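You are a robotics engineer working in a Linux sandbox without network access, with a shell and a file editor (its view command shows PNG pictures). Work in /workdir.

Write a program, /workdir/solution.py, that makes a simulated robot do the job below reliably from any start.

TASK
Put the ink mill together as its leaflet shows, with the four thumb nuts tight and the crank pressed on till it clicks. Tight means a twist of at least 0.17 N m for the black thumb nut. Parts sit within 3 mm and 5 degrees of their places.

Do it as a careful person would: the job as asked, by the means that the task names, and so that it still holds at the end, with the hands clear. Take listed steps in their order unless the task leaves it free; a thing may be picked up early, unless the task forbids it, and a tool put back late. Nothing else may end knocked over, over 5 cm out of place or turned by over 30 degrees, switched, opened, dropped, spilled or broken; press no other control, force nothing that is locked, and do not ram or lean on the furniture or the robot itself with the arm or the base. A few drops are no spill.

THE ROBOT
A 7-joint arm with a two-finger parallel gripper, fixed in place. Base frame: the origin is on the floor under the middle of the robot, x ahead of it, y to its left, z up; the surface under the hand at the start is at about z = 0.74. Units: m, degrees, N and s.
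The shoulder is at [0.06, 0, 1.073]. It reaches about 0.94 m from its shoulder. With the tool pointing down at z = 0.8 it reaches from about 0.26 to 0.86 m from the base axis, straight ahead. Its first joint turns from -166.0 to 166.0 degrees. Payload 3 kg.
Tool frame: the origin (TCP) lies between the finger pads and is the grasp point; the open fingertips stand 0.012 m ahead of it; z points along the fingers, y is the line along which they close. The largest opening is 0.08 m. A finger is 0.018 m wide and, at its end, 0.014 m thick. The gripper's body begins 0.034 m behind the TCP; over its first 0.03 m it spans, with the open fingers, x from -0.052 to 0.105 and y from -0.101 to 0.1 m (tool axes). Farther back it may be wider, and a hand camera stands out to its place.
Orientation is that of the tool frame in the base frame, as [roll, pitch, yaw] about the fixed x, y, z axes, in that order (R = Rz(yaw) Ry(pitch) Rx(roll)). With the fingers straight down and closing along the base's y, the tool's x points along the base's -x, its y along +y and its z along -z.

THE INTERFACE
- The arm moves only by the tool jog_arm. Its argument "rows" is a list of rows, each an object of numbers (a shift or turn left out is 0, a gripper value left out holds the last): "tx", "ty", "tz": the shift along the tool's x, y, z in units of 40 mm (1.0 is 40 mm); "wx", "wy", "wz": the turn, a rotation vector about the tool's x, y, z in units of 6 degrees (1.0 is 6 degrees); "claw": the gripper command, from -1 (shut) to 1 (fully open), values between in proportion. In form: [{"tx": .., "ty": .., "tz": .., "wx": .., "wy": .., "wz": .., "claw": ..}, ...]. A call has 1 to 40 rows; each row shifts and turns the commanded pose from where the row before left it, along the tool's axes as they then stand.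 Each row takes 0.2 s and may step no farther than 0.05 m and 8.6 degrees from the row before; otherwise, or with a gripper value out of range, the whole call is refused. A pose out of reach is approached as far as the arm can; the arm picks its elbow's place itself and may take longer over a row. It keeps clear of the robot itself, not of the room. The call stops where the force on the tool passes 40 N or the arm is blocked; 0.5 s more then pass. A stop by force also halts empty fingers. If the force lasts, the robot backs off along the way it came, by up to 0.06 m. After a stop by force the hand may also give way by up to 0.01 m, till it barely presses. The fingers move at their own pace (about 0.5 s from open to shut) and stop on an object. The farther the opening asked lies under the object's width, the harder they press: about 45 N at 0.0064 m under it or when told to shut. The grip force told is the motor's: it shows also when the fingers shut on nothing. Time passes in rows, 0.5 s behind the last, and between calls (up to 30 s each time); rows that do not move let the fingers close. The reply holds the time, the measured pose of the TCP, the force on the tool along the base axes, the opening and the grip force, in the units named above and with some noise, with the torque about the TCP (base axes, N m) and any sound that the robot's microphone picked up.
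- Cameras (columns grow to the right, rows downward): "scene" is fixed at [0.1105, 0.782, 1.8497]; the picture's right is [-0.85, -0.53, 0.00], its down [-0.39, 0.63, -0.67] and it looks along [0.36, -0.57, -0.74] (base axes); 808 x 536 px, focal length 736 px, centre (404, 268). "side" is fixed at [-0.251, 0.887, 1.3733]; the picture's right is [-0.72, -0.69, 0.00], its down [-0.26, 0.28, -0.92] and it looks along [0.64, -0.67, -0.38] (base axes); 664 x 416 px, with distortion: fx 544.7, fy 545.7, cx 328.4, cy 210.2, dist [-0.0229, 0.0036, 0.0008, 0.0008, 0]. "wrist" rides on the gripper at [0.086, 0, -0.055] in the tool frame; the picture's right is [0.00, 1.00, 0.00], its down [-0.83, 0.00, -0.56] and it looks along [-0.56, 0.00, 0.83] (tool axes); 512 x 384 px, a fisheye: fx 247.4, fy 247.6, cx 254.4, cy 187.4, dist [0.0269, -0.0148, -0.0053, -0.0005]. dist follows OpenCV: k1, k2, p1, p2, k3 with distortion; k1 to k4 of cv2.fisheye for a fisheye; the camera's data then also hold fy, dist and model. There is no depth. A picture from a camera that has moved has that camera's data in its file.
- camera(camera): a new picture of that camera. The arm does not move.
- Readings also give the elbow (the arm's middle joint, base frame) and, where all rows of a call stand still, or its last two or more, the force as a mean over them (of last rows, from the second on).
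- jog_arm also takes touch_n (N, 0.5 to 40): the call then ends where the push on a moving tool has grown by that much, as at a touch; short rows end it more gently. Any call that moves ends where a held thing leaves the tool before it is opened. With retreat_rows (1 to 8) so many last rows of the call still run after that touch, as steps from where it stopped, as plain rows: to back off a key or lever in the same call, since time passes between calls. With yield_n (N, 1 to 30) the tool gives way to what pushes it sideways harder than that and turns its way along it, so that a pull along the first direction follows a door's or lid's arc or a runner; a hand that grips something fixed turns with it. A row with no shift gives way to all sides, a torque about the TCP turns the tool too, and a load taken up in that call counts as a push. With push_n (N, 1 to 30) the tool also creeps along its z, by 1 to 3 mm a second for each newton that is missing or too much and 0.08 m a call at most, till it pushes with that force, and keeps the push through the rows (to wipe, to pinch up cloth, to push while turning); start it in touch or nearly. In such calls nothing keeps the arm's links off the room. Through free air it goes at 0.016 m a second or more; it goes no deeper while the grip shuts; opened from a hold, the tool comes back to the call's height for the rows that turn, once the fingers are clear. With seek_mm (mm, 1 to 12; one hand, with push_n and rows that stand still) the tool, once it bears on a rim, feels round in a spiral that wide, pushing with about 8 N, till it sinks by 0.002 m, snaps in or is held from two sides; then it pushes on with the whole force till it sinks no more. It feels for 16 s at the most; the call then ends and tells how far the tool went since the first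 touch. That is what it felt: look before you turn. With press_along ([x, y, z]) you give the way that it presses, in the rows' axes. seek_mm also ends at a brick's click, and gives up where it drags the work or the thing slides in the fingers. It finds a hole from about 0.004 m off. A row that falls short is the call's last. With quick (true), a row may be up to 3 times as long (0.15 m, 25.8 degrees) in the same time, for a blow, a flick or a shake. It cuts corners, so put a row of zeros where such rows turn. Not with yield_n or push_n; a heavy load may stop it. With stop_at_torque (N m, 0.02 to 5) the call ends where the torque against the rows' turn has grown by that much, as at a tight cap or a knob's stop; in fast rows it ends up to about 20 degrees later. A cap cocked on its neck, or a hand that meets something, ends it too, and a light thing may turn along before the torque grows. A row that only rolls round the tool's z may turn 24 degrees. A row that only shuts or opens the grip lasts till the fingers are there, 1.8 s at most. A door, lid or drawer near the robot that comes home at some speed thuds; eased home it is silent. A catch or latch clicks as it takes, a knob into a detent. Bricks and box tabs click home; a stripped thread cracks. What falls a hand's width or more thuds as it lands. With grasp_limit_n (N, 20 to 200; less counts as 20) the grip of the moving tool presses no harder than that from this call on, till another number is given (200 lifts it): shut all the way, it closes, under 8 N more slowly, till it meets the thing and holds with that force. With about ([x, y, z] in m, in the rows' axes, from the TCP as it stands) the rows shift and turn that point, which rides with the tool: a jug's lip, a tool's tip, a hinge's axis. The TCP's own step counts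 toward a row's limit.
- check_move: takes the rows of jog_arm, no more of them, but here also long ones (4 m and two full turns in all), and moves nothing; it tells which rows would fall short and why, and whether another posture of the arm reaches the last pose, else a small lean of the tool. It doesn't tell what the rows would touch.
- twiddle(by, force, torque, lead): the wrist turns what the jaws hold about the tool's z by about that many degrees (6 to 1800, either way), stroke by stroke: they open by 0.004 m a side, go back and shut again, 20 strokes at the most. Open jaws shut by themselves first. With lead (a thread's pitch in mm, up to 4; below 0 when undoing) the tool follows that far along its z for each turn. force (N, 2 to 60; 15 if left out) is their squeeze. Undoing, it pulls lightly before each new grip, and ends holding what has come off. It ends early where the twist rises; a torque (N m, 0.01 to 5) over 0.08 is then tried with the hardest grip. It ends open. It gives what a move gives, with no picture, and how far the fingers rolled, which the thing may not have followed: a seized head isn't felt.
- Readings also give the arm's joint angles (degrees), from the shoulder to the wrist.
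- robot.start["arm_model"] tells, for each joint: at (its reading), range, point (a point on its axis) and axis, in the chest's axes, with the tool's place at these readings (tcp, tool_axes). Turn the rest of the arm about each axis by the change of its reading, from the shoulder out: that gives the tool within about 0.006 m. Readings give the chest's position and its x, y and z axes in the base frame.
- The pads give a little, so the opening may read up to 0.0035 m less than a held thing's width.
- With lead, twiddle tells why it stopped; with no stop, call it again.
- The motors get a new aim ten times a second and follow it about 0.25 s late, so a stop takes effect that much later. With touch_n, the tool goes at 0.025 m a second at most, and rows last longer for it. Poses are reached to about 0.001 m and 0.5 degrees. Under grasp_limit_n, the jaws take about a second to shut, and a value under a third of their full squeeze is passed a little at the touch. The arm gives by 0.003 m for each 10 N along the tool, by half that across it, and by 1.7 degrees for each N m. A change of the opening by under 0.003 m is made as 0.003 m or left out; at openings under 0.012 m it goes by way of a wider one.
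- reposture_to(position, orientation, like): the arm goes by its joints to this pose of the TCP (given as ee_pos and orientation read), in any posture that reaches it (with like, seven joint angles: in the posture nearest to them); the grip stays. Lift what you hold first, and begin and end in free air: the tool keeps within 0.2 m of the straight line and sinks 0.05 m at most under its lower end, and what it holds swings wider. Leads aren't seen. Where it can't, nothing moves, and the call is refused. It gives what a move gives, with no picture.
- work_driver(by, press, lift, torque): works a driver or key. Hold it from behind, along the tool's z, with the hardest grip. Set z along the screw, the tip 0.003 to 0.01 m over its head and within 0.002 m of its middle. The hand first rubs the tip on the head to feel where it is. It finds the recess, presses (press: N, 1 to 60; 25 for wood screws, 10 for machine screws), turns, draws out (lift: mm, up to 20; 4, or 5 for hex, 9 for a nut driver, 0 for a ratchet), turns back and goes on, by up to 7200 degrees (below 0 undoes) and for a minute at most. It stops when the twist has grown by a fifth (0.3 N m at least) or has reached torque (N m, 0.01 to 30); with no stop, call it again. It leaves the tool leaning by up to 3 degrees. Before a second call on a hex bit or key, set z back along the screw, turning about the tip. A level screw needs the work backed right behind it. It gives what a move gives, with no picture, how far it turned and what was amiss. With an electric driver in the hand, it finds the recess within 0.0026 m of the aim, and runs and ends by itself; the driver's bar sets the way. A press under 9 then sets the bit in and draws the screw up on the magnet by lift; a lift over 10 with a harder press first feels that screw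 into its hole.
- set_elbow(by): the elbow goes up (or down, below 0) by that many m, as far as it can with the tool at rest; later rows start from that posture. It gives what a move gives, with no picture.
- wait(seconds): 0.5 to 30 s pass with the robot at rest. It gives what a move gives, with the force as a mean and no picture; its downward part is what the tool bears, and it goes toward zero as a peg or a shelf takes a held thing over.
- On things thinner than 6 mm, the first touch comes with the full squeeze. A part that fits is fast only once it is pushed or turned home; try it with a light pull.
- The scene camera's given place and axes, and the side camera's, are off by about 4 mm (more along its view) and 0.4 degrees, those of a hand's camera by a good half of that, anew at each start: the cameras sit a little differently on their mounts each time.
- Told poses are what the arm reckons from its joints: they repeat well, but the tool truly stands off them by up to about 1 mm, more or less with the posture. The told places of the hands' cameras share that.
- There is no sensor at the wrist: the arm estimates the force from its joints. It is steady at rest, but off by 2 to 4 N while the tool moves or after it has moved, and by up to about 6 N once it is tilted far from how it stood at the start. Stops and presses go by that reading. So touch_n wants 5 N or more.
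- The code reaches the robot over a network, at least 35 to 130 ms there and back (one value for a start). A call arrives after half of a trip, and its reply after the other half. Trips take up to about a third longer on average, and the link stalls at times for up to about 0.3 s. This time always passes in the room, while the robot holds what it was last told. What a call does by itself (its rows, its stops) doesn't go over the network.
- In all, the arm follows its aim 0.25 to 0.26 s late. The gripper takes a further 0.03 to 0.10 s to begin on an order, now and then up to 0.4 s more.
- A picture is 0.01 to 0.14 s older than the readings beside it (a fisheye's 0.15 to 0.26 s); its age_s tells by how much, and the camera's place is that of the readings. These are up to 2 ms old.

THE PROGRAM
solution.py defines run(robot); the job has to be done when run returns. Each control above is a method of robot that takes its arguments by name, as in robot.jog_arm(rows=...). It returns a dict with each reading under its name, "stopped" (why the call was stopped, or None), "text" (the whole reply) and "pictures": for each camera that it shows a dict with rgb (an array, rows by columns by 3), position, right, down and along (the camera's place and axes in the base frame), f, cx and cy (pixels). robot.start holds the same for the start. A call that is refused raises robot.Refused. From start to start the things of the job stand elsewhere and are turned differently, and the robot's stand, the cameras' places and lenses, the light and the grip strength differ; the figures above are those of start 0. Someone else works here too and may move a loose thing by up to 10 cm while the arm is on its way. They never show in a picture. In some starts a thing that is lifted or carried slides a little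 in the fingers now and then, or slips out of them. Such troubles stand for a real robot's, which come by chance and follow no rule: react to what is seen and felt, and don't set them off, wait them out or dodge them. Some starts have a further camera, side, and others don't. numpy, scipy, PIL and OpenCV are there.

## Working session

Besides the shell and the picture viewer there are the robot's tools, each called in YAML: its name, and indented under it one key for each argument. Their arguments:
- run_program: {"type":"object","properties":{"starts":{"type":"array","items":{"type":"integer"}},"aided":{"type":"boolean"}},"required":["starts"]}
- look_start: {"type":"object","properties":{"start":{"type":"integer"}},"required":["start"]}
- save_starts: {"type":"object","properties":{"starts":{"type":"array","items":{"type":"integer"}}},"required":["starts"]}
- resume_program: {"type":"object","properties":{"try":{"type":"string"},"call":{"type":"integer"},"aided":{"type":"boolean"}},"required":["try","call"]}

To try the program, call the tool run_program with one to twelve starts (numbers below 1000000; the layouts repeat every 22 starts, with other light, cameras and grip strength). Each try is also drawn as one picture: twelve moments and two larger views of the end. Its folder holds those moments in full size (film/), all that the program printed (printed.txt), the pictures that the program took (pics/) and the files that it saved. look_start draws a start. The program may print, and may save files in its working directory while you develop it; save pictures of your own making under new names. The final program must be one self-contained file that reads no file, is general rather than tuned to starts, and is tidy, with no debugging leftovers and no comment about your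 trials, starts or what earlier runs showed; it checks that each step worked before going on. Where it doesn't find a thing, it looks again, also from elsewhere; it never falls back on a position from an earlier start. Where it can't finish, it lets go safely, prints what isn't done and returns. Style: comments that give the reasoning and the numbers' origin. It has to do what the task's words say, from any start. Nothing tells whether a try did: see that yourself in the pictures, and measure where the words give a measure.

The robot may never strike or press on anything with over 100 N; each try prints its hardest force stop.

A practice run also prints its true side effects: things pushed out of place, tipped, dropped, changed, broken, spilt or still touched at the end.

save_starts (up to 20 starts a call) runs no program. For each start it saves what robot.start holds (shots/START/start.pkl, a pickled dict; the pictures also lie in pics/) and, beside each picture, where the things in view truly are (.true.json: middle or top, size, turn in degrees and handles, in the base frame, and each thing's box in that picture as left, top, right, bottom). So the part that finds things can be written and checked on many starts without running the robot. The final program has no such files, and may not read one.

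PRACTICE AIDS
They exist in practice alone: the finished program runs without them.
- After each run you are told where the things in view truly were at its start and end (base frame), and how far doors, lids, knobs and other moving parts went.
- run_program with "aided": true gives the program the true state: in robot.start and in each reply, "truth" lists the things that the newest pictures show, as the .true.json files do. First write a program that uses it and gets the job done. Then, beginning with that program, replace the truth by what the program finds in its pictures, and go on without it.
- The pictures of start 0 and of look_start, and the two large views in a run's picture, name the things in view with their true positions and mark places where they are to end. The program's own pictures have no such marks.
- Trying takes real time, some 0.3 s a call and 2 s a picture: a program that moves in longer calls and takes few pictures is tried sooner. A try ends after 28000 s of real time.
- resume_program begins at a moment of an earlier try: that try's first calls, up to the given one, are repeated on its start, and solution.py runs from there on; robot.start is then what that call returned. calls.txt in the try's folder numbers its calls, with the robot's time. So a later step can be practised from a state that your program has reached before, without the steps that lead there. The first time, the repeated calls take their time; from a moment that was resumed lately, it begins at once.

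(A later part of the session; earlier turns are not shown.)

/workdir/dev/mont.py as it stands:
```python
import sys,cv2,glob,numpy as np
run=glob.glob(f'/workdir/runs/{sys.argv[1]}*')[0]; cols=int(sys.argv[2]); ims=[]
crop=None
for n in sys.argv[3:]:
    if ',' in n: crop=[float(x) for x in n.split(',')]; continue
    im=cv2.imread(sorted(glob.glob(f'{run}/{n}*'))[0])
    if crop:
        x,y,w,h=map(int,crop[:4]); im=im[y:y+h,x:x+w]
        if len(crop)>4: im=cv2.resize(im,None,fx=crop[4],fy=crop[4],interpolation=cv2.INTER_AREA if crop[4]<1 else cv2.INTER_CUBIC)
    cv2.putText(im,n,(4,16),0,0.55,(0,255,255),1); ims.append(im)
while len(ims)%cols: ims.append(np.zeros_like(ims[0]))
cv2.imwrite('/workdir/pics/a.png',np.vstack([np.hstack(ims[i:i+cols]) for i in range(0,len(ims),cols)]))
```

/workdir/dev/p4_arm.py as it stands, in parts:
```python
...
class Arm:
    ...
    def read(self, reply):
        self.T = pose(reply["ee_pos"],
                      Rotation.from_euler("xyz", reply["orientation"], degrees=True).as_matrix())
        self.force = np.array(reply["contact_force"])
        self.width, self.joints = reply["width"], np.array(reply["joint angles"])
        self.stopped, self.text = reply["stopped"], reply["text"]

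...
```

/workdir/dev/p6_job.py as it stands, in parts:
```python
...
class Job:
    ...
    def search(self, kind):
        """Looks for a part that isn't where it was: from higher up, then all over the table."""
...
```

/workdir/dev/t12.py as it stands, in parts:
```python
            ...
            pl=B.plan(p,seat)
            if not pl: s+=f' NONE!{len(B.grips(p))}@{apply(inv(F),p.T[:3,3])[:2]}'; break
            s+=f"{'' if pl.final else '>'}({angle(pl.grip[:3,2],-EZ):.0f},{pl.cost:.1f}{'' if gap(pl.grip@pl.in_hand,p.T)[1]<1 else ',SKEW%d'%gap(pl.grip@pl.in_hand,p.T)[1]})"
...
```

View /workdir/start0/pics/000_scene.png

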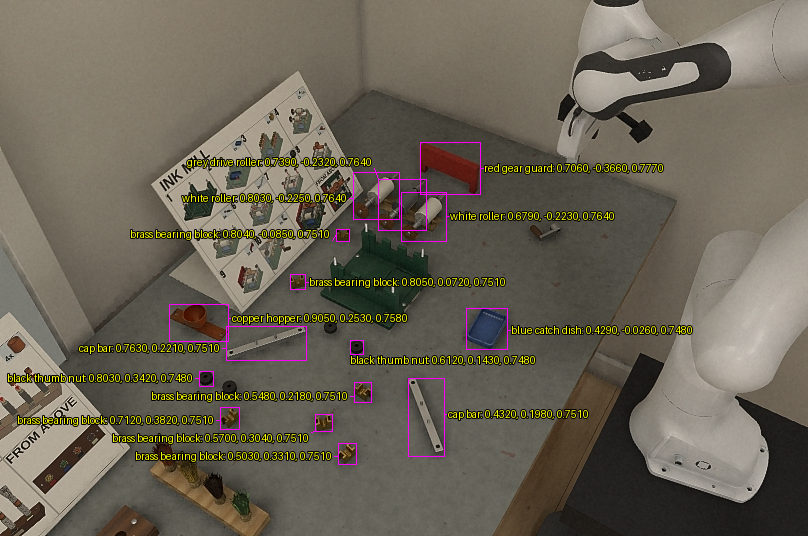

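```bash
cd /workdir; for r in 2 3 4; do echo == $r; grep -n "step 18" -A 40 runs/011_start$r/log.txt | grep -E "take|felt|sought|seek|seated|in hand" | cut -c1-900; done; grep -il -E "click|sound|thud|hear" runs/*/log.txt; ls runs/011_start2 | grep -v -E "^(c|s)[0-9]"; ls runs/011_start2/film; tail -5 runs/011_start2/calls.txt
```

```text
== 2
981-# take 1.34 True 0.0146 0.029 [0.394 16.7 0.755 -8.2 5.72 55.1] skew 1.35e-15
988-# in hand 0.0136 0.501 [-0.4 -0.1 1.1 | 0.1 -0.0 -0.8] 0.582 [-1.1 0.3 2.5 | 2.3 1.3 0.1]
992-# in hand 0.0136 0.654 [-0.4 -0.1 1.2 | 0.2 -0.1 -0.5] 0.654 [-0.9 -0.2 1.6 | 0.8 -0.4 0.1]
999-# felt 13.9 [-13.7 0.6 -2.4 | 0.0 0.0 -0.3] [0.1 -1.4 1]
1000-613 jog_arm ((rows 5) (push_n 25) (press_along (0.983 -0.0175 0.181)) (seek_mm 3)) t=1120.9 p=[0.7102, -0.0107, 0.8077] F=[-0.4, -0.6, 2.3] M=[-0.21, 0.09, 0.05] w=0.0136 g=43.1 q=[0, 38, -3, 105, 15, 36, 71] mean force: [1.47, -11.13, 0.62] / the tool went since the first touch: [0.0025, 0.0175, -0.0023] / stopped in row 5: it sank and bears again, or is held from two sides; the commanded pose is now the measured one
1001-# sought -3.74 [3.3 3.2 3.2 | -1.2 -3.3 -7.4] [-0.4 -0.6 2.3]
1006-# seated 0.0816 (0.511 0.667) [-0.7 0.3 -0.4 | -0.4 -0.1 0.1]
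== 3
984-# take 1.36 True 0.0146 0.029 [0.527 -34.1 0.755 -6.29 7.78 38.9] skew 2.78e-16
991-# in hand 0.0136 0.319 [-1.5 -0.3 1.5 | -0.2 0.1 0.3] 0.487 [-0.8 0.4 2.5 | 0.9 -0.1 -1.2]
995-# in hand 0.0136 0.775 [-0.7 -0.2 0.4 | 0.1 -0.3 -0.4] 0.796 [-0.9 -0.3 0.4 | 0.9 -1.1 0.3]
1001-# felt 15.3 [-15.1 0.5 -2.4 | -0.1 0.0 -0.0] [0.6 -0.7 1.3]
1002-613 jog_arm ((rows 5) (push_n 25) (press_along (0.984 -0.0242 0.174)) (seek_mm 3)) t=1158.9 p=[0.7084, -0.2566, 0.8134] F=[0.9, -4.1, 1.1] M=[0.04, -0.03, 0.06] w=0.0132 g=38.3 q=[-9, 48, -17, 88, 25, 50, 45] mean force: [3.73, -11.16, 0.52] / the tool went since the first touch: [0.0021, 0.0196, 0.0031] / stopped in row 5: it sank and bears again, or is held from two sides; the commanded pose is now the measured one
1003-# sought -4.82 [5.4 2.2 -2.5 | 0.2 -3.8 -8.1] [0.9 -4.1 1.1]
1008-# seated 0.086 (0.453 0.618) [-2.4 0.4 0.7 | 0.1 0.1 0.5]
== 4
942-# take 1.61 True 0.0146 0.029 [0.455 -22.2 0.755 -9.26 3.77 67.9] skew 3.93e-15
949-# in hand 0.0137 0.507 [-1.2 0.2 1.9 | 0.1 -0.1 -0.0] 0.582 [-1.9 0.1 2.3 | 1.3 -0.7 1.2]
953-# in hand 0.0137 0.756 [-0.7 -0.2 0.5 | 0.2 -0.2 -0.2] 0.798 [-1.1 -0.3 0.6 | 1.6 -1.0 1.0]
963-# felt 15.6 [-15.4 -0.4 -2.4 | 0.1 0.2 0.0] [-1.6 -1.5 -0.2]
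964-583 jog_arm ((rows 5) (push_n 25) (press_along (0.983 -0.00745 0.183)) (seek_mm 3)) t=1075.7 p=[0.7086, -0.2563, 0.8137] F=[-1.5, -3.0, 1.0] M=[0.16, -0.23, 0.01] w=0.0137 g=37.8 q=[-23, 47, 0, 86, 8, 52, 54] mean force: [0.51, -13.27, 0.86] / the tool went since the first touch: [0.0023, 0.0207, 0.0033] / stopped in row 5: it sank and bears again, or is held from two sides; the commanded pose is now the measured one
965-# sought -5.41 [6.0 2.1 -2.5 | 2.2 -2.6 -8.4] [-1.5 -3 1]
970-# seated 0.0779 (0.488 0.602) [-2.2 0.5 0.4 | 0.1 -0.1 0.5]
calls.txt
film
film.png
log.txt
pics
printed.txt
solution.py
state0.pkl
state1.pkl
state10.pkl
state11.pkl
state12.pkl
state13.pkl
state14.pkl
state15.pkl
state16.pkl
state17.pkl
state18.pkl
state2.pkl
state3.pkl
state4.pkl
state5.pkl
state6.pkl
state7.pkl
state8.pkl
state9.pkl
00_0s.png
01_59s.png
02_97s.png
03_128s.png
04_178s.png
05_251s.png
06_351s.png
07_495s.png
08_690s.png
09_820s.png
10_964s.png
11_1124s.png
612 1111.5 s jog_arm
613 1120.9 s jog_arm
614 1122.2 s jog_arm
615 1123.9 s jog_arm
616 1124.0 s camera
```

```bash
cd /workdir; ls pics; ls runs/011_start2/pics | tail -3; python dev/mont.py 011_start2 2 s609held s616in; cat runs/011_start2/printed.txt
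```

```text
a.png
b.png
l1.png
l2.png
l3.png
sheet0.png
sheet1.png
sheet2.png
sheet3.png
sheet4.png
663_wrist.png
670_wrist.json
670_wrist.png
```

View /workdir/pics/a.png

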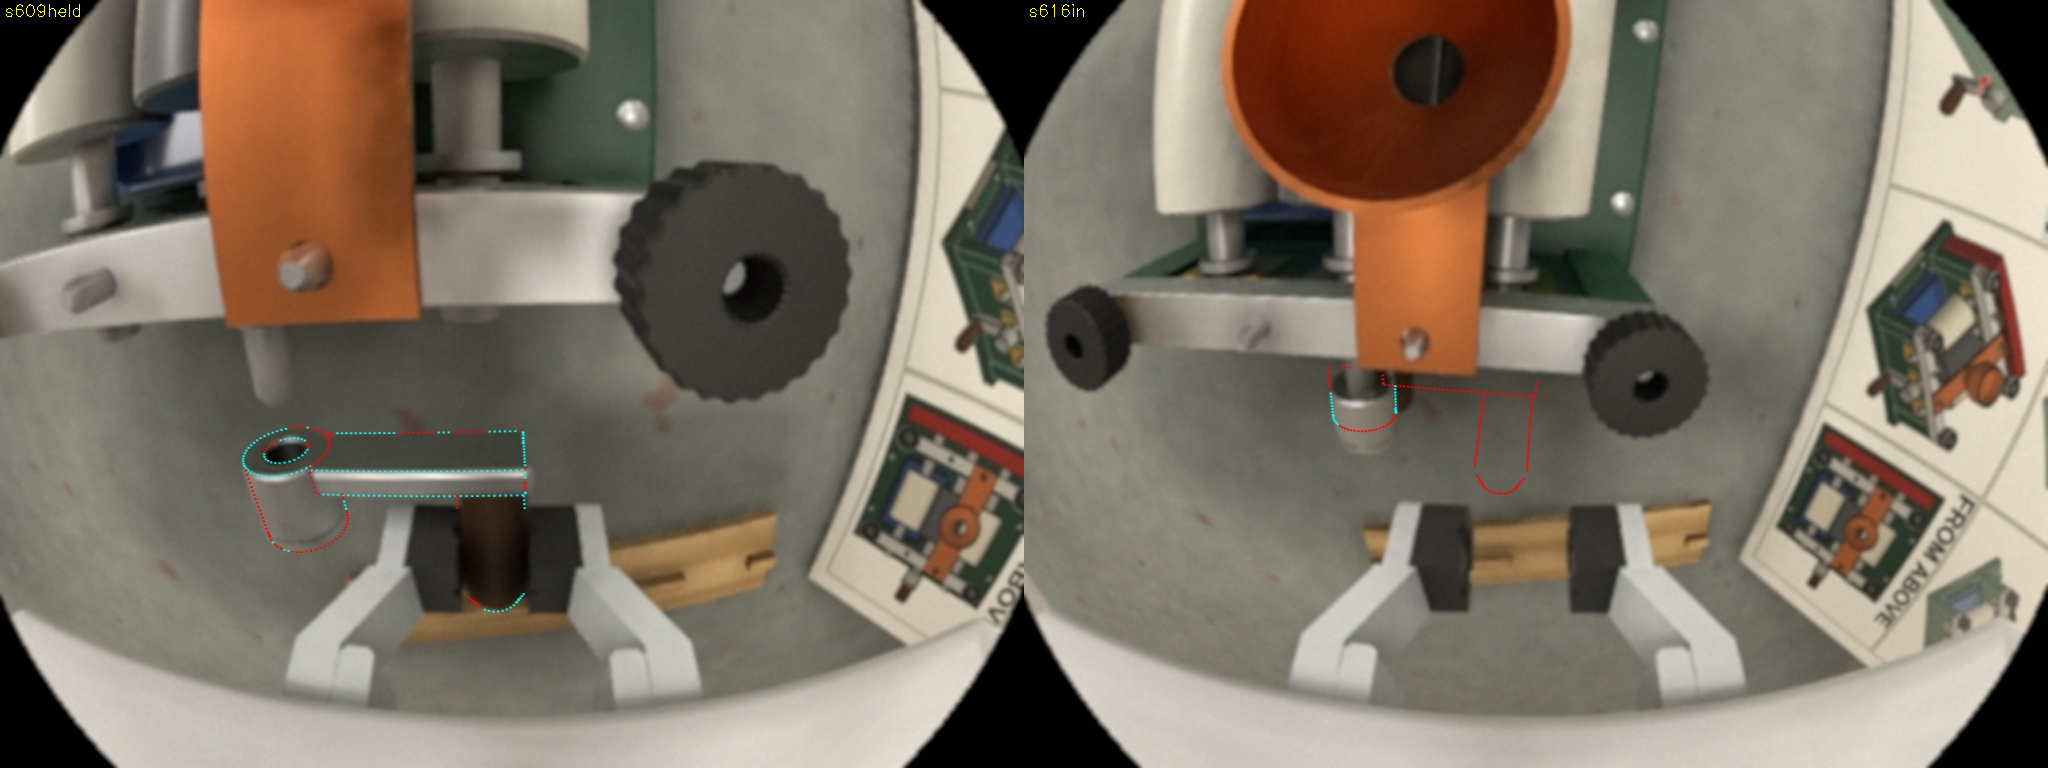

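```bash
cd /workdir; python - <<'E'
import re
for r in ('9',):
    out=[]
    for l in open(f'runs/011_start{r}/log.txt'):
        m=re.match(r'(\d+) jog_arm \(\(rows (\d+).*p=(\[.*?\]).*q=(\[.*?\])(.*)',l)
        if m and (int(m[2])>9 and 'touch' not in l or 'reach' in l): print(m[1],m[2],m[3],m[4],m[5][:150])
        if 'TROUBLE' in l or '====' in l: print(l.strip())
E
```

```text
1 24 [0.6691, -0.014, 0.8899] [47, 38, -53, 112, 39, 50, 65]  
3 14 [0.6706, -0.0151, 0.8905] [33, 30, -36, 113, 25, 46, -16]  
5 15 [0.6698, -0.0133, 0.8893] [18, 26, -20, 114, 13, 42, -98]  
7 15 [0.6702, -0.0146, 0.8898] [5, 24, -7, 114, 4, 42, -182]  
9 27 [0.6474, -0.0209, 0.9504] [36, 19, -40, 117, 16, 49, -13]  
11 10 [0.6474, 0.2497, 0.9502] [52, 27, -33, 105, 18, 53, 12]  
13 10 [0.399, 0.2499, 0.952] [68, -12, -32, 150, -10, 41, 44]  
15 11 [0.3978, -0.0186, 0.951] [38, -35, -46, 163, -33, 48, 21]  
17 11 [0.3966, -0.2905, 0.9511] [36, -28, -77, 144, -37, 49, -13]  
19 10 [0.6469, -0.2895, 0.9492] [105, -42, -121, 99, -41, 63, -2]  
# ======== step 0 call 20 cpu 18.5
21 14 [0.4776, -0.0988, 0.8157] [108, -22, -129, 148, -44, 24, 54]  
28 27 [0.6309, -0.0197, 0.7875] [124, -52, -125, 116, -62, 47, -53]  
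# ======== step 1 call 41 cpu 20.4
42 30 [0.7085, 0.1324, 0.8105] [155, -51, -138, 98, -44, 49, 111]  
49 18 [0.7038, -0.0737, 0.832] [126, -55, -124, 101, -55, 55, 25]  
# ======== step 2 call 55 cpu 23.3
56 32 [0.7332, 0.3215, 0.8883] [164, -87, -90, 70, -87, 90, -92]  out of reach, approached as far as the arm can: row 26 (row 26: joint 1 at its end (1 is at the shoulder); short by 0.018 m and 6.0 degrees)
# TROUBLE the arm was stopped on its way
57 8 [0.733, 0.3225, 0.8873] [164, -87, -90, 70, -87, 90, -92]  out of reach, approached as far as the arm can: row 2 (row 2: joint 1 at its end (1 is at the shoulder); short by 0.017 m and 6.0 degrees)
# TROUBLE the arm was stopped on its way
58 7 [0.7326, 0.3236, 0.8875] [164, -87, -90, 70, -87, 90, -92]  out of reach, approached as far as the arm can: row 1 (row 1: joint 1 at its end (1 is at the shoulder); short by 0.017 m and 6.0 degrees)
# TROUBLE the arm was stopped on its way
59 8 [0.7323, 0.3245, 0.8874] [164, -87, -90, 70, -87, 90, -93]  out of reach, approached as far as the arm can: row 2 (row 2: joint 1 at its end (1 is at the shoulder); short by 0.017 m and 6.0 degrees)
# TROUBLE the arm was stopped on its way
60 8 [0.7324, 0.3244, 0.8865] [164, -87, -90, 70, -87, 90, -93]  out of reach, approached as far as the arm can: row 2 (row 2: joint 1 at its end (1 is at the shoulder); short by 0.017 m and 5.0 degrees)
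# TROUBLE the arm was stopped on its way
61 8 [0.7318, 0.3254, 0.8876] [164, -87, -90, 70, -87, 90, -93]  out of reach, approached as far as the arm can: row 2 (row 2: joint 1 at its end (1 is at the shoulder); short by 0.017 m and 5.0 degrees)
# TROUBLE the arm was stopped on its way
```

```bash
cd /workdir; for r in 2 3 4; do echo == $r; awk '/step 12/,/step 16/' runs/011_start$r/log.txt | grep -E "^# (==|felt|tightened|seated|sought|stroke.*False)" | cut -c1-110; done
```

```text
== 2
# ======== step 12 call 212 cpu 43.7
# felt 6.39 [0.7 -0.5 -6.4 | -0.0 -0.1 -0.1] [0.2 1.1 1.7]
# sought 6.29 [0.7 -0.5 -6.3 | -0.1 -0.3 0.1] [0.4 0.8 2]
# stroke 170 -90 24.6 False [1.4 0.6 0.3]
# tightened 59.9 84.5 True [2.3 -1 0.4]
# stroke 170 -90 388 False [1 1.3 0.6]
# tightened 60.1 448 True [0.4 -0.8 1.4]
# stroke 170 -90 1.52e+03 False [-0.4 0 1.2]
# tightened 60 1.58e+03 True [-0.1 -0.6 2.2]
# stroke 170 -90 1.65e+03 False [-0.4 -1.2 1]
# tightened 60.1 1.71e+03 True [2.2 1.3 1.5]
# stroke 170 -90 2.02e+03 False [-0.3 -1.1 1.8]
# tightened 59.7 2.08e+03 True [0.5 0.4 1.4]
# stroke 170 -90 2.19e+03 False [-0.8 1.4 2.6]
# tightened 0.9 2.19e+03 False [-1.8 -0.4 2.2]
# seated 0.923 (0.983 1) [-0.9 -1.0 0.4 | -0.7 0.5 0.0]
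# ======== step 13 call 308 cpu 48.8
# felt 6.86 [0.9 -0.0 -6.9 | 0.2 -0.2 -0.1] [0.2 0.3 0.8]
# sought 6.86 [1.0 -0.0 -6.9 | -0.0 -0.5 -0.2] [0 0.6 0.9]
# stroke 170 -90 646 False [0.9 -1 2]
# tightened 59.9 706 True [1.4 0.2 2.2]
# stroke 170 -90 2.17e+03 False [-0.1 -1 1.3]
# tightened 6.31 2.18e+03 False [-0.3 -1.1 0.5]
# seated 0.972 (0.964 1) [0.9 -0.2 0.1 | 0.2 -1.0 0.0]
# ======== step 14 call 381 cpu 52.7
# felt 6.75 [1.0 -0.3 -6.8 | -0.1 0.2 0.0] [-1 1.3 2.4]
# sought 6.65 [1.0 -0.3 -6.7 | -0.1 -0.6 0.4] [-1.2 1.2 1.4]
# stroke 170 -90 1.18e+03 False [0.9 1.4 1.1]
# tightened 59.8 1.24e+03 True [0.3 -0.3 1.4]
# stroke 170 -90 1.3e+03 False [-2.1 0.4 1]
# tightened 60 1.36e+03 True [-0.6 0.2 1.8]
# stroke 170 -90 1.83e+03 False [1.1 1.4 2.9]
# tightened 60 1.89e+03 True [-0.7 0.2 2.5]
# stroke 170 -90 2.17e+03 False [-0.6 3.2 1.7]
# tightened 7.4 2.18e+03 False [-1.8 -0.1 3]
# seated 0.741 (0.967 1) [1.3 0.3 0.8 | 0.9 -0.4 0.0]
# ======== step 15 call 463 cpu 55.9
# felt 10.9 [-0.1 0.1 -10.9 | 0.0 -0.2 -0.3] [-0.1 2.5 -0.1]
# sought 8 [2.2 1.0 -8.0 | -0.6 0.1 0.3] [-0.1 0.4 0.8]
# stroke 170 -90 336 False [-1.5 2.5 2.1]
# tightened 60.2 396 True [0.2 1.5 2.2]
# stroke 170 -90 1e+03 False [-0.8 4 1.9]
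# tightened 59.9 1.06e+03 True [0.3 -0.9 0.8]
# stroke 170 -90 1.89e+03 False [-1.4 2.5 3.1]
# tightened 60.4 1.95e+03 True [0.7 -0.7 1.3]
# stroke 170 -90 2.06e+03 False [-1.3 2.2 1.2]
# tightened 60 2.12e+03 True [1.2 -0.2 0.9]
# stroke 170 -90 2.17e+03 False [2.2 1.3 0.6]
# tightened 10.6 2.18e+03 False [0.4 0.2 2.7]
# seated 0.99 (0.987 1) [0.1 0.9 0.3 | 0.2 -0.4 -0.0]
# ======== step 16 call 562 cpu 61.7
== 3
# ======== step 12 call 246 cpu 50.3
# felt 9.99 [-0.2 0.1 -10.0 | -0.1 -0.3 0.1] [0.3 -0.3 2]
# sought 7.09 [2.2 -0.0 -7.1 | -0.1 -0.6 -0.1] [0.7 -1.2 1.9]
# stroke 170 -90 1.24e+03 False [-1.4 -1.3 -0.1]
# tightened 60.1 1.3e+03 True [0.6 -1.4 1]
# stroke 170 -90 1.35e+03 False [-1.2 -0.8 0.4]
# tightened 60.3 1.41e+03 True [0.5 -1 0.2]
# stroke 170 -90 1.79e+03 False [-1 -1.7 1.4]
# tightened 59.9 1.85e+03 True [0.5 -1.3 0.9]
# stroke 170 -90 1.97e+03 False [1.6 0.6 1]
# tightened 60.3 2.04e+03 True [-0.8 -1.4 -0.6]
# stroke 170 -90 2.17e+03 False [-0.3 0.6 1.7]
# tightened 15.3 2.18e+03 False [1 -1.6 0.8]
# seated 0.874 (0.95 1) [-1.1 -0.0 0.3 | -0.2 0.6 0.0]
# ======== step 13 call 336 cpu 55.6
# felt 6.63 [1.1 0.1 -6.6 | -0.0 -0.0 0.1] [0.5 0.1 1.5]
# sought 6.53 [1.0 0.1 -6.5 | 0.1 0.2 -0.4] [0.1 0.1 1.4]
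# stroke 170 -90 449 False [0.6 0.2 -0.1]
# tightened 60.1 509 True [0.1 -0.1 0.8]
# stroke 170 -90 1.79e+03 False [0.9 -1.1 1.1]
# tightened 59.9 1.85e+03 True [-0.8 -1.2 0.6]
# stroke 170 -90 2.17e+03 False [-2.6 -1.9 1.5]
# tightened 21.2 2.19e+03 False [0.2 -1.2 0.9]
# seated 0.919 (0.963 1) [-0.1 -1.5 0.5 | -1.1 0.3 -0.0]
# ======== step 14 call 409 cpu 59.9
# felt 6.24 [0.3 -0.0 -6.2 | 0.3 0.0 0.2] [-0.5 0.2 1.3]
# sought 6.14 [0.3 -0.0 -6.1 | 0.3 -0.2 -0.3] [0 -0.1 1.7]
# stroke 170 -90 273 False [0.3 -1.9 1.2]
# tightened 59.7 332 True [-0.9 -1.5 1.1]
# stroke 170 -90 1.19e+03 False [1.2 -0.3 1.1]
# tightened 59.9 1.25e+03 True [1.2 -0.5 1.2]
# stroke 170 -90 1.88e+03 False [0.7 -1.6 2.2]
# tightened 59.7 1.94e+03 True [-0.5 -1.3 0.7]
# stroke 170 -90 2.19e+03 False [-0.4 -0.1 0.5]
# tightened 2.1 2.19e+03 False [0 -0.2 0.3]
# seated 0.954 (0.958 1) [-0.6 -0.2 0.1 | 0.8 -1.3 -0.0]
# ======== step 15 call 487 cpu 62.9
# felt 10.1 [-0.1 0.1 -10.1 | -0.0 0.1 -0.0] [0 -2.3 2.8]
# sought 6.81 [1.0 0.2 -6.8 | 0.4 -0.2 -0.0] [1.3 -2.1 2]
# stroke 170 -90 1.44e+03 False [1 0.3 1.6]
# tightened 60.2 1.5e+03 True [0.7 -0.9 0.4]
# stroke 170 -90 1.82e+03 False [-0.6 0.3 2]
# tightened 59.9 1.88e+03 True [1.3 0.3 1.1]
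# stroke 170 -90 2.17e+03 False [-0.4 -0.3 2.3]
# tightened 8.6 2.18e+03 False [-1 -0.5 1.5]
# seated 0.968 (0.943 1) [-0.8 -1.3 0.6 | -1.1 0.9 -0.0]
# ======== step 16 call 565 cpu 66.1
== 4
# ======== step 12 call 248 cpu 36.9
# felt 7.02 [0.4 -0.2 -7.0 | -0.1 0.1 -0.1] [-0.1 -0.2 2.4]
# sought 6.82 [0.4 -0.1 -6.8 | 0.2 -0.1 -0.1] [0.2 -0.3 1.6]
# stroke 170 -90 348 False [-2.2 0.7 0.5]
# tightened 59.9 408 True [-2.5 0.2 1.3]
# stroke 170 -90 534 False [-2.4 -0.7 1.7]
# tightened 59.9 593 True [-1.1 -0.9 1.5]
# stroke 170 -90 1.08e+03 False [-2.1 -0.5 0.8]
# tightened 60 1.14e+03 True [-2.4 0 1.5]
# stroke 170 -90 1.14e+03 False [-3 -2.3 1.3]
# tightened 12.3 1.16e+03 False [-1.4 -0.9 1.2]
# seated 0.997 (0.773 1) [-0.2 1.6 3.7 | 1.0 0.1 -0.0]
# ======== step 13 call 306 cpu 41.7
# felt 7.18 [0.1 0.1 -7.2 | 0.2 -0.1 0.1] [-2.1 -0.6 -3.4]
# sought 7.08 [0.5 0.0 -7.1 | 0.1 -0.6 -0.4] [-1.9 0.1 1.5]
# stroke 170 -90 64.9 False [-2 0.4 1.8]
# tightened 60.1 125 True [-0.2 -1 1.3]
# stroke 170 -90 456 False [-1.3 -2.1 0.7]
# tightened 59.9 516 True [-2 -0.9 1.4]
# stroke 170 -90 1.99e+03 False [-3.1 -0.7 1.8]
# tightened 60.4 2.05e+03 True [-1 -1.1 -0.3]
# stroke 170 -90 2.2e+03 False [-1.1 0 1.1]
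# tightened 21 2.22e+03 False [0.9 -0.2 1.1]
# seated 0.994 (0.966 1) [1.0 0.5 0.9 | 0.8 0.4 0.0]
# ======== step 14 call 384 cpu 45.3
# felt 6.88 [0.6 0.0 -6.9 | 0.1 -0.1 0.1] [-2.5 0.3 2.1]
# sought 6.58 [0.4 0.0 -6.6 | 0.1 -0.3 1.2] [-1.9 -1.1 1.4]
# stroke 170 -90 153 False [-2.6 0 0.5]
# tightened 60.2 213 True [-3.5 0.1 1.2]
# stroke 170 -90 330 False [0 -0.2 0.9]
# tightened 60.1 390 True [0.3 -0.1 0.8]
# stroke 170 -90 2.17e+03 False [-2.1 -0.2 1]
# tightened 26.9 2.19e+03 False [0.2 -1.3 1.7]
# seated 0.873 (0.951 1) [0.6 -0.5 0.9 | 0.9 0.3 -0.0]
# ======== step 15 call 460 cpu 48.2
# felt 7.2 [0.9 0.2 -7.2 | -0.2 0.1 0.1] [-1.6 -0.7 1.8]
# sought 7.1 [0.9 0.2 -7.1 | 0.1 -0.3 0.1] [-1.4 -0.9 2]
# stroke 170 -90 1.16e+03 False [-2.2 -2.3 1.4]
# tightened 60.1 1.22e+03 True [-2.3 -0.7 -0.5]
# stroke 170 -90 1.24e+03 False [-1.7 0.9 1.8]
# tightened 60.2 1.3e+03 True [-3.1 -1.9 1.9]
# stroke 170 -90 1.47e+03 False [-2 -1.5 1.3]
# tightened 59.7 1.53e+03 True [-2.4 -0.9 1]
# stroke 170 -90 1.59e+03 False [-1 -1 1.5]
# tightened 21 1.61e+03 False [-0.5 -2.2 -1.2]
# seated 0.984 (0.751 1) [-0.4 1.6 2.3 | 1.3 0.5 -0.0]
# ======== step 16 call 532 cpu 50.5
```

```bash
cd /workdir; awk '/step 12/,/step 13/' runs/011_start4/log.txt | sed -n '44,75p' | sed -e 's/jog_arm //' -e 's/; the commanded.*//' -e 's/mean force.*//' | cut -c1-260; grep -n -E "twiddle" runs/00[789]*/log.txt runs/010*/log.txt | cut -c1-500
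```

```text
276 ((rows 13) (stop_at_torque 0.15)) t=480.7 p=[0.6003, -0.2247, 0.8397] F=[-2.4, -0.7, 1.7] M=[0.03, -0.09, 0.05] w=0.0232 g=37.4 q=[-25, 26, 2, 120, -2, 34, -43] stopped in row 7: the torque grew by the amount asked
# stroke 170 -90 534 False [-2.4 -0.7 1.7]
277 ((rows 1)) t=481.9 p=[0.6003, -0.2247, 0.8397] F=[-2.6, 0.1, 1.7] M=[0.04, -0.1, 0.04] w=0.0292 g=0.1 q=[-25, 26, 2, 120, -2, 34, -43] 
278 ((rows 3)) t=483.2 p=[0.6002, -0.2244, 0.8394] F=[-1.3, 0.2, 0.0] M=[0.0, -0.17, 0.09] w=0.0292 g=0.1 q=[-36, 27, 14, 120, -10, 34, -97] 
279 ((rows 1)) t=484.2 p=[0.6, -0.2247, 0.8395] F=[-1.4, 0.6, 0.5] M=[0.11, -0.16, 0.05] w=0.0232 g=38.3 q=[-36, 27, 14, 120, -10, 34, -97] 
280 ((rows 30) (stop_at_torque 0.28)) t=492.3 p=[0.6002, -0.2247, 0.8394] F=[-1.1, -0.9, 1.5] M=[0.11, -0.11, 0.02] w=0.0232 g=37.6 q=[-25, 26, 2, 120, -2, 33, -43] 
# tightened 59.9 593 True [-1.1 -0.9 1.5]
281 ((rows 1)) t=493.6 p=[0.6002, -0.2247, 0.8394] F=[-1.2, -0.9, 1.5] M=[0.11, -0.11, 0.01] w=0.0292 g=0.2 q=[-25, 26, 2, 120, -2, 33, -43] 
282 ((rows 7)) t=495.5 p=[0.6006, -0.2242, 0.8401] F=[-1.5, -0.8, 0.8] M=[0.14, -0.09, 0.08] w=0.0292 g=0.0 q=[-48, 29, 25, 119, -21, 36, -156] 
283 ((rows 2)) t=496.5 p=[0.6005, -0.2244, 0.84] F=[-2.1, -0.6, -0.1] M=[0.15, -0.05, 0.1] w=0.0292 g=0.2 q=[-48, 29, 25, 119, -20, 36, -156] 
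284 ((rows 1)) t=497.4 p=[0.6, -0.2248, 0.8396] F=[-2.2, -0.8, 0.5] M=[0.04, -0.07, 0.09] w=0.023 g=38.0 q=[-48, 29, 25, 119, -21, 36, -156] 
285 ((rows 13) (stop_at_torque 0.15)) t=500.6 p=[0.6002, -0.2247, 0.8393] F=[-2.3, -0.4, 2.1] M=[0.16, -0.29, 0.14] w=0.023 g=38.3 q=[0, 29, -23, 119, 19, 36, 78] 
# stroke 170 -90 853 True [-2.3 -0.4 2.1]
286 ((rows 1)) t=501.6 p=[0.6002, -0.2247, 0.8393] F=[-2.7, -1.4, 2.2] M=[0.16, -0.33, 0.13] w=0.029 g=0.0 q=[0, 29, -23, 119, 19, 36, 78] 
287 ((rows 14)) t=504.9 p=[0.5999, -0.2248, 0.8398] F=[-1.4, 0.2, 1.4] M=[0.08, -0.11, 0.11] w=0.029 g=0.0 q=[-48, 29, 25, 119, -21, 36, -156] 
288 ((rows 2)) t=505.9 p=[0.6005, -0.2233, 0.8387] F=[-1.3, 1.2, 0.7] M=[-0.06, -0.19, 0.03] w=0.029 g=0.0 q=[-48, 29, 25, 119, -20, 36, -156] 
289 ((rows 1)) t=506.8 p=[0.5998, -0.2244, 0.8386] F=[-3.5, 0.3, 1.2] M=[-0.02, -0.08, 0.0] w=0.0232 g=37.6 q=[-48, 29, 25, 119, -20, 36, -156] 
290 ((rows 13) (stop_at_torque 0.15)) t=510.4 p=[0.6003, -0.2248, 0.8383] F=[-2.1, -0.5, 0.8] M=[0.03, -0.02, 0.05] w=0.0232 g=38.3 q=[-6, 28, -16, 119, 14, 35, 44] stopped in row 12: the torque grew by the amount asked
# stroke 170 -90 1.08e+03 False [-2.1 -0.5 0.8]
291 ((rows 1)) t=511.3 p=[0.6003, -0.2248, 0.8386] F=[-1.6, 0.3, 0.8] M=[0.03, -0.02, 0.02] w=0.0292 g=0.1 q=[-6, 28, -16, 119, 14, 35, 44] 
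292 ((rows 3)) t=512.5 p=[0.6002, -0.2249, 0.8391] F=[-1.7, -0.7, 1.1] M=[0.11, -0.2, 0.0] w=0.0292 g=0.0 q=[-17, 27, -6, 120, 4, 34, -9] 
293 ((rows 1)) t=513.4 p=[0.6002, -0.2246, 0.8384] F=[-2.2, -0.4, 0.3] M=[0.16, -0.15, 0.05] w=0.0232 g=37.4 q=[-17, 27, -6, 120, 4, 34, -9] 
294 ((rows 30) (stop_at_torque 0.28)) t=520.8 p=[0.6002, -0.2247, 0.8383] F=[-2.4, 0.0, 1.5] M=[0.1, -0.14, 0.1] w=0.0232 g=38.2 q=[-6, 28, -17, 119, 14, 35, 45] 
# tightened 60 1.14e+03 True [-2.4 0 1.5]
295 ((rows 1)) t=521.7 p=[0.6002, -0.2246, 0.8383] F=[-2.2, 0.3, 1.4] M=[0.1, -0.16, 0.08] w=0.0292 g=0.0 q=[-6, 28, -17, 119, 14, 35, 45] 
296 ((rows 12)) t=524.7 p=[0.6005, -0.2247, 0.8391] F=[-1.0, -1.9, 0.1] M=[0.27, -0.08, 0.05] w=0.0292 g=0.0 q=[-47, 29, 24, 119, -20, 36, -157] 
297 ((rows 2)) t=525.6 p=[0.6001, -0.2237, 0.8379] F=[-1.7, -2.9, -0.1] M=[0.34, -0.17, -0.08] w=0.0292 g=0.1 q=[-47, 29, 24, 119, -20, 36, -156] 
298 ((rows 1)) t=526.8 p=[0.5997, -0.2246, 0.8381] F=[-3.3, -4.5, -0.5] M=[0.36, -0.14, -0.11] w=0.0227 g=38.1 q=[-47, 29, 24, 119, -20, 36, -156] 
299 ((rows 13) (stop_at_torque 0.15)) t=527.7 p=[0.5997, -0.2246, 0.8381] F=[-3.0, -2.3, 1.3] M=[0.27, -0.26, 0.05] w=0.0227 g=38.4 q=[-46, 29, 23, 119, -19, 35, -150] stopped in row 2: the torque grew by the amount asked
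# stroke 170 -90 1.14e+03 False [-3 -2.3 1.3]
300 ((rows 1)) t=528.6 p=[0.5997, -0.2246, 0.8381] F=[-1.7, -1.0, 0.7] M=[0.19, -0.21, 0.06] w=0.0298 g=0.1 q=[-46, 29, 23, 119, -19, 35, -150] 
301 ((rows 1)) t=529.4 p=[0.5999, -0.2245, 0.8383] F=[-1.7, -2.8, 0.7] M=[0.25, -0.13, -0.08] w=0.0298 g=0.1 q=[-47, 29, 24, 119, -20, 36, -157] 
runs/008_start2/log.txt:503:275 twiddle ((by 1440) (force 15) (torque 0.22) (lead 1)) t=522.2 p=[0.6014, 0.0248, 0.8401] F=[1.8, 0.0, 2.4] M=[0.05, 0.23, 0.09] w=0.036 g=0.2 q=[32, 24, -28, 129, 22, 31, 118] mean force: [1.57, -0.09, 2.37] / fingers rolled: 1030.0 / strokes: 7
runs/008_start2/log.txt:504:# twiddled [-0.7 -0.1 -5.8 | -1.2 0.4 130.8]
runs/008_start2/log.txt:505:276 twiddle ((by 1440) (force 15) (torque 0.22) (lead 1)) t=590.8 p=[0.6009, 0.0245, 0.8377] F=[-0.1, -1.0, 0.9] M=[0.05, 0.01, 0.12] w=0.0357 g=0.1 q=[34, 24, -29, 129, 23, 30, 119] mean force: [-0.25, -1.11, 0.76] / fingers rolled: 1080.0 / strokes: 7
runs/008_start2/log.txt:506:# twiddled [-0.3 -0.4 -3.4 | -1.5 -0.9 131.4]
runs/009_start2/log.txt:1:1 twiddle ((by 1440) (force 15) (torque 0.25) (lead 1)) t=613.0 p=[0.6008, 0.0248, 0.8378] F=[-0.1, -0.2, -0.1] M=[0.08, -0.09, 0.11] w=0.0357 g=0.0 q=[13, 21, -10, 130, 6, 28, 27] mean force: [-0.1, -0.33, -0.16] / fingers rolled: 64.0 / strokes: 3 / stopped: the twist at the wrist rose to the torque asked for
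runs/009_start2/log.txt:3:2 twiddle ((by 1440) (force 15) (torque 0.25) (lead 1)) t=624.0 p=[0.6013, 0.0245, 0.8378] F=[-1.1, 2.4, 2.1] M=[-0.19, -0.12, -0.09] w=0.036 g=0.1 q=[13, 21, -10, 130, 6, 28, 28] mean force: [-0.93, 2.14, 2.04] / fingers rolled: 1.0 / strokes: 2 / stopped: the twist at the wrist rose to the torque asked for
runs/010_start2/log.txt:1:1 twiddle ((by 1440) (force 15) (torque 0.25) (lead 1)) t=613.0 p=[0.6008, 0.0248, 0.8378] F=[-0.1, -0.2, -0.1] M=[0.08, -0.09, 0.11] w=0.0357 g=0.0 q=[13, 21, -10, 130, 6, 28, 27] mean force: [-0.1, -0.33, -0.16] / fingers rolled: 64.0 / strokes: 3 / stopped: the twist at the wrist rose to the torque asked for
```

```bash
cd /workdir; python - <<'E'
import re
for r in '234':
    L=open(f'runs/011_start{r}/log.txt').read().split('\n')
    for i,l in enumerate(L):
        if l.startswith('# tightened') and 'False' in l:
            o=[]
            for k in (-6,-4,-3,-2,-1,1):
                m=re.search(r'M=\[.*?, .*?, (.*?)\].*q=\[.*, (.*?)\]',L[i+k]); o.append(f'{m[1]:>6}@{m[2]:>5}' if m else '?')
            print(r,*o,l[:34])
E
sed -n 1,60p runs/010_start2/log.txt | sed -e 's/jog_arm //' -e 's/; the commanded.*//' -e 's/mean force.*//' -e 's/ p=.*M=/ M=/' | cut -c1-200 | head -50
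```

```text
2   0.05@  -60  -0.03@  1.3  -0.03@ -114   0.07@ 1.52  -0.18@ -113   0.05@ 1.21 # tightened 0.9 2.19e+03 False [-1
2   0.19@   -7   0.09@ 1.47  -0.04@  -61  -0.05@ 1.52   0.02@  -55   0.04@ 0.49 # tightened 6.31 2.18e+03 False [-
2   0.04@ -132   0.05@ 1.71   0.01@ -154    0.1@ 3.25  -0.07@ -147   0.07@ 1.66 # tightened 7.4 2.18e+03 False [-1
2   0.13@ -101   0.11@ 0.79   0.14@ -150   0.19@ 1.99  -0.12@ -141    0.1@ 2.58 # tightened 10.6 2.18e+03 False [0
3   0.27@  -54   0.26@ 0.22   0.09@ -107   0.05@ 1.29  -0.09@  -93    0.1@ 1.26 # tightened 15.3 2.18e+03 False [1
3   0.14@ -115   0.05@-0.01   0.12@ -167   0.14@ 0.42  -0.03@ -148   0.09@ 1.11 # tightened 21.2 2.19e+03 False [0
3   0.33@   58    0.2@ 0.32   0.06@    3   0.18@ 0.74  -0.01@    5   0.11@-0.22 # tightened 2.1 2.19e+03 False [0 
3   0.19@ -127   0.15@ 0.86  -0.05@ -163  -0.01@ 1.15   0.12@ -156   0.16@ 0.87 # tightened 8.6 2.18e+03 False [-1
4   0.05@ -150   0.06@  0.8  -0.08@ -157  -0.11@ 0.66   0.17@ -146   0.19@  1.2 # tightened 12.3 1.16e+03 False [-
4   0.12@  -14   0.06@ 1.09  -0.01@  -68   0.18@ 0.96  -0.17@  -49  -0.02@  1.0 # tightened 21 2.22e+03 False [0.9
4   0.05@   44    0.0@ 0.51   0.06@  -10    0.2@ -1.3    0.0@   14    0.0@ 1.66 # tightened 26.9 2.19e+03 False [0
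4   0.01@  -98  -0.01@  1.0  -0.09@ -148  -0.13@ 0.82   0.07@ -129   0.09@-1.29 # tightened 21 1.61e+03 False [-0.
1 twiddle ((by 1440) (force 15) (torque 0.25) (lead 1)) t=613.0 M=[0.08, -0.09, 0.11] w=0.0357 g=0.0 q=[13, 21, -10, 130, 6, 28, 27] 
2 ((rows 2)) t=613.9 M=[0.14, -0.16, 0.13] w=0.0357 g=0.1 q=[12, 21, -9, 130, 6, 28, 24] 
3 ((rows 2)) t=614.9 M=[-0.09, -0.13, 0.05] w=0.0357 g=0.0 q=[12, 21, -8, 130, 6, 28, 21] 
4 ((rows 2)) t=615.8 M=[0.03, 0.01, 0.1] w=0.0357 g=0.0 q=[11, 21, -8, 130, 5, 28, 18] 
5 ((rows 2)) t=616.8 M=[-0.11, -0.02, 0.16] w=0.0357 g=0.1 q=[10, 21, -7, 130, 5, 28, 16] 
6 ((rows 2)) t=617.7 M=[0.05, 0.16, 0.1] w=0.0357 g=0.1 q=[10, 21, -6, 130, 5, 28, 13] 
7 ((rows 2)) t=618.7 M=[-0.04, -0.02, 0.05] w=0.0357 g=0.1 q=[9, 21, -6, 130, 4, 28, 10] 
# open- 24:0.13 21:0.05 18:0.10 16:0.16 13:0.10 10:0.05
8 ((rows 2)) t=619.6 M=[-0.05, -0.08, 0.09] w=0.0357 g=0.1 q=[10, 21, -6, 130, 5, 28, 13] 
9 ((rows 2)) t=620.5 M=[-0.18, 0.0, 0.04] w=0.0357 g=0.0 q=[10, 21, -7, 130, 5, 28, 16] 
10 ((rows 2)) t=621.5 M=[-0.11, -0.03, 0.0] w=0.0357 g=0.0 q=[11, 21, -8, 130, 5, 28, 19] 
11 ((rows 2)) t=622.5 M=[0.02, 0.11, 0.04] w=0.0357 g=0.0 q=[11, 21, -8, 130, 6, 28, 21] 
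12 ((rows 2)) t=623.4 M=[0.02, 0.07, -0.02] w=0.0357 g=0.1 q=[12, 21, -9, 130, 6, 28, 24] 
13 ((rows 2)) t=624.3 M=[-0.14, -0.05, 0.03] w=0.0357 g=0.0 q=[13, 21, -9, 130, 6, 28, 27] 
# open+ 13:0.09 16:0.04 19:0.00 21:0.04 24:-0.02 27:0.03
14 ((rows 1)) t=625.3 M=[-0.08, 0.14, 0.07] w=0.0224 g=43.0 q=[13, 21, -9, 130, 6, 28, 27] 
15 ((rows 2)) t=626.2 M=[0.22, -0.16, -0.18] w=0.0224 g=43.3 q=[12, 21, -9, 130, 6, 28, 24] 
16 ((rows 2)) t=627.2 M=[0.15, -0.05, -0.12] w=0.0224 g=43.0 q=[11, 21, -8, 130, 6, 28, 22] 
17 ((rows 2)) t=628.1 M=[0.26, 0.13, -0.13] w=0.0224 g=43.3 q=[11, 21, -8, 130, 5, 28, 19] 
18 ((rows 2)) t=629.1 M=[0.26, -0.19, -0.05] w=0.0224 g=43.4 q=[10, 21, -7, 130, 5, 28, 16] 
19 ((rows 2)) t=630.0 M=[0.0, -0.03, 0.07] w=0.0224 g=42.4 q=[10, 21, -6, 130, 4, 28, 13] 
20 ((rows 2)) t=631.0 M=[-0.01, -0.23, -0.07] w=0.0224 g=42.6 q=[9, 21, -6, 130, 4, 28, 10] 
21 ((rows 2)) t=631.9 M=[0.27, 0.25, -0.01] w=0.0224 g=43.5 q=[8, 21, -5, 130, 4, 28, 8] 
22 ((rows 2)) t=632.9 M=[0.12, -0.11, -0.01] w=0.0224 g=42.9 q=[8, 21, -5, 130, 3, 28, 5] 
23 ((rows 2)) t=633.9 M=[0.13, -0.06, 0.0] w=0.0224 g=42.9 q=[7, 21, -4, 130, 3, 28, 2] 
24 ((rows 2)) t=634.8 M=[0.06, 0.04, -0.07] w=0.0224 g=42.7 q=[7, 21, -4, 130, 2, 28, 0] 
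25 ((rows 2)) t=635.8 M=[-0.12, 0.03, -0.09] w=0.0224 g=43.1 q=[6, 21, -3, 130, 2, 28, -3] 
26 ((rows 2)) t=636.7 M=[0.01, 0.02, -0.05] w=0.0224 g=43.6 q=[5, 21, -2, 130, 2, 28, -6] 
27 ((rows 2)) t=637.7 M=[0.33, -0.07, 0.01] w=0.0224 g=42.7 q=[5, 21, -2, 130, 1, 28, -8] 
28 ((rows 2)) t=638.6 M=[-0.03, 0.08, 0.03] w=0.0224 g=42.9 q=[4, 21, -2, 130, 1, 28, -11] 
# shut- 24:-0.18 22:-0.12 19:-0.13 16:-0.05 13:0.07 10:-0.07 8:-0.01 5:-0.01 2:0.00 -0:-0.07 -3:-0.09 -6:-0.05 -8:0.01 -11:0.03
29 ((rows 2)) t=639.6 M=[-0.08, -0.05, 0.05] w=0.0224 g=42.9 q=[5, 21, -2, 130, 1, 28, -9] 
30 ((rows 2)) t=640.5 M=[-0.16, 0.0, 0.14] w=0.0224 g=42.6 q=[5, 21, -3, 130, 2, 28, -6] 
31 ((rows 2)) t=641.5 M=[-0.11, 0.14, 0.09] w=0.0224 g=43.1 q=[6, 21, -3, 130, 2, 28, -3] 
32 ((rows 2)) t=642.4 M=[-0.1, 0.1, 0.16] w=0.0224 g=42.9 q=[7, 21, -4, 130, 2, 28, 0] 
33 ((rows 2)) t=643.3 M=[0.12, -0.22, 0.11] w=0.0224 g=42.8 q=[7, 21, -4, 130, 2, 28, 3] 
34 ((rows 2)) t=644.3 M=[-0.01, -0.17, 0.24] w=0.0224 g=42.8 q=[8, 21, -5, 130, 3, 28, 5] 
35 ((rows 2)) t=645.2 M=[0.02, 0.04, 0.21] w=0.0224 g=42.1 q=[8, 21, -5, 130, 3, 28, 8] 
36 ((rows 2)) t=646.2 M=[-0.16, 0.05, 0.23] w=0.0224 g=43.2 q=[9, 21, -6, 130, 3, 28, 11] 
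37 ((rows 2)) t=647.1 M=[0.14, 0.11, 0.2] w=0.0224 g=42.7 q=[10, 21, -6, 130, 4, 28, 13] 
38 ((rows 2)) t=648.1 M=[-0.28, 0.16, 0.31] w=0.0224 g=43.4 q=[10, 21, -7, 130, 4, 28, 16] 
39 ((rows 2)) t=649.2 M=[-0.17, 0.0, 0.26] w=0.0224 g=43.3 q=[11, 21, -8, 130, 4, 28, 19] 
40 ((rows 2)) t=650.2 M=[-0.05, 0.03, 0.18] w=0.0224 g=43.4 q=[11, 21, -8, 130, 5, 28, 22] 
41 ((rows 2)) t=651.1 M=[0.19, 0.03, 0.29] w=0.0224 g=42.7 q=[12, 21, -8, 130, 6, 28, 24] 
42 ((rows 2)) t=652.0 M=[0.22, -0.18, 0.31] w=0.0224 g=42.6 q=[12, 21, -9, 130, 6, 28, 27] 
43 ((rows 2)) t=653.0 M=[0.18, -0.25, 0.24] w=0.0224 g=42.7 q=[13, 21, -10, 130, 6, 28, 30] 
44 ((rows 2)) t=653.9 M=[-0.24, 0.0, 0.45] w=0.0224 g=42.9 q=[14, 21, -10, 130, 6, 28, 32] 
45 ((rows 2)) t=654.9 M=[-0.03, -0.44, 0.47] w=0.0224 g=43.4 q=[14, 22, -11, 130, 7, 29, 35] 
46 ((rows 2)) t=655.8 M=[-0.17, 0.05, 0.47] w=0.0224 g=42.9 q=[14, 22, -11, 130, 8, 29, 37] 
47 ((rows 2)) t=656.9 M=[-0.19, 0.07, 0.45] w=0.0224 g=43.4 q=[15, 22, -12, 130, 8, 29, 40] 
```

```bash
cd /workdir/dev; cat t13.py; sed -i 's/len(B.grips(p))/len(B.grips(p,SQUARE))}+{len(B.grips(p,SKEWED))/' t12.py; (python t12.py 0 13 & python t12.py 7; wait)
```

```text
from off import *
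frames=pickle.load(open('frames.pkl','rb'))
def top(B,F,n=480,half=0.48,extra=()):
    im=np.full((n,n,3),255,np.uint8); s=n/2/half
    def px(P):
        q=apply(inv(F),P); return np.c_[n/2-q[:,1]*s,n/2-(q[:,0]-0.0)*s].astype(int),q[:,2]
    for p in B.parts:
        uv,z=px(apply(p.T,p.kind.points))
        for (u,v),h in sorted(zip(uv.tolist(),z),key=lambda a:a[1]):
            c=int(min(255,h*2000)); cv2.circle(im,(u,v),1,(c,100,255-c),-1)
    for r in (0.8,0.9):
        uv,_=px(np.array([SHOULDER+r*np.array([np.cos(a),np.sin(a),0]) for a in np.arange(0,6.3,0.02)]))
        cv2.polylines(im,[uv.astype(np.int32)],True,(0,160,0))
    return im
if __name__=='__main__':
    ims=[]
    for i in map(int,sys.argv[1:]):
        st=pickle.load(open(f'../shots/{i}/start.pkl','rb')); v=View(st['pictures']['scene']); F=frames[i]
        B=Bench(F,find_leaflet(v,F)); B.parts+=[Part(k,T) for k,T in truth(i)]
        im=top(B,F); cv2.putText(im,str(i),(5,20),0,0.7,(0,0,0),2); ims.append(im)
    cv2.imwrite('../pics/a.png',grid(ims,4)[...,::-1])
7 14 bea0.83(13,2.9,SKEW7) bea0.85 NONE!0+0@[ 0.12 -0.09]
0 22 bea0.75(24,5.3,SKEW28) bea0.75(16,2.7,SKEW15) hop0.88 NONE!0+0@[0.24 0.26]
13 12 thu0.74>(25,3.7,SKEW15)(0,0.4)
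```

```bash
cd /workdir/dev; python t13.py 0 7; python - <<'E'
import cv2,numpy as np
a=cv2.imread('../pics/a.png')[:, :960]
b=[cv2.resize(cv2.imread(f'../shots/{i}/pics/000_scene.png')[y:y+240,x:x+240],(480,480),interpolation=cv2.INTER_CUBIC) for i,x,y in ((0,130,180),(7,230,120))]
cv2.imwrite('../pics/a.png',np.vstack([a,np.hstack(b)]))
E
```

```text
(no output)
```

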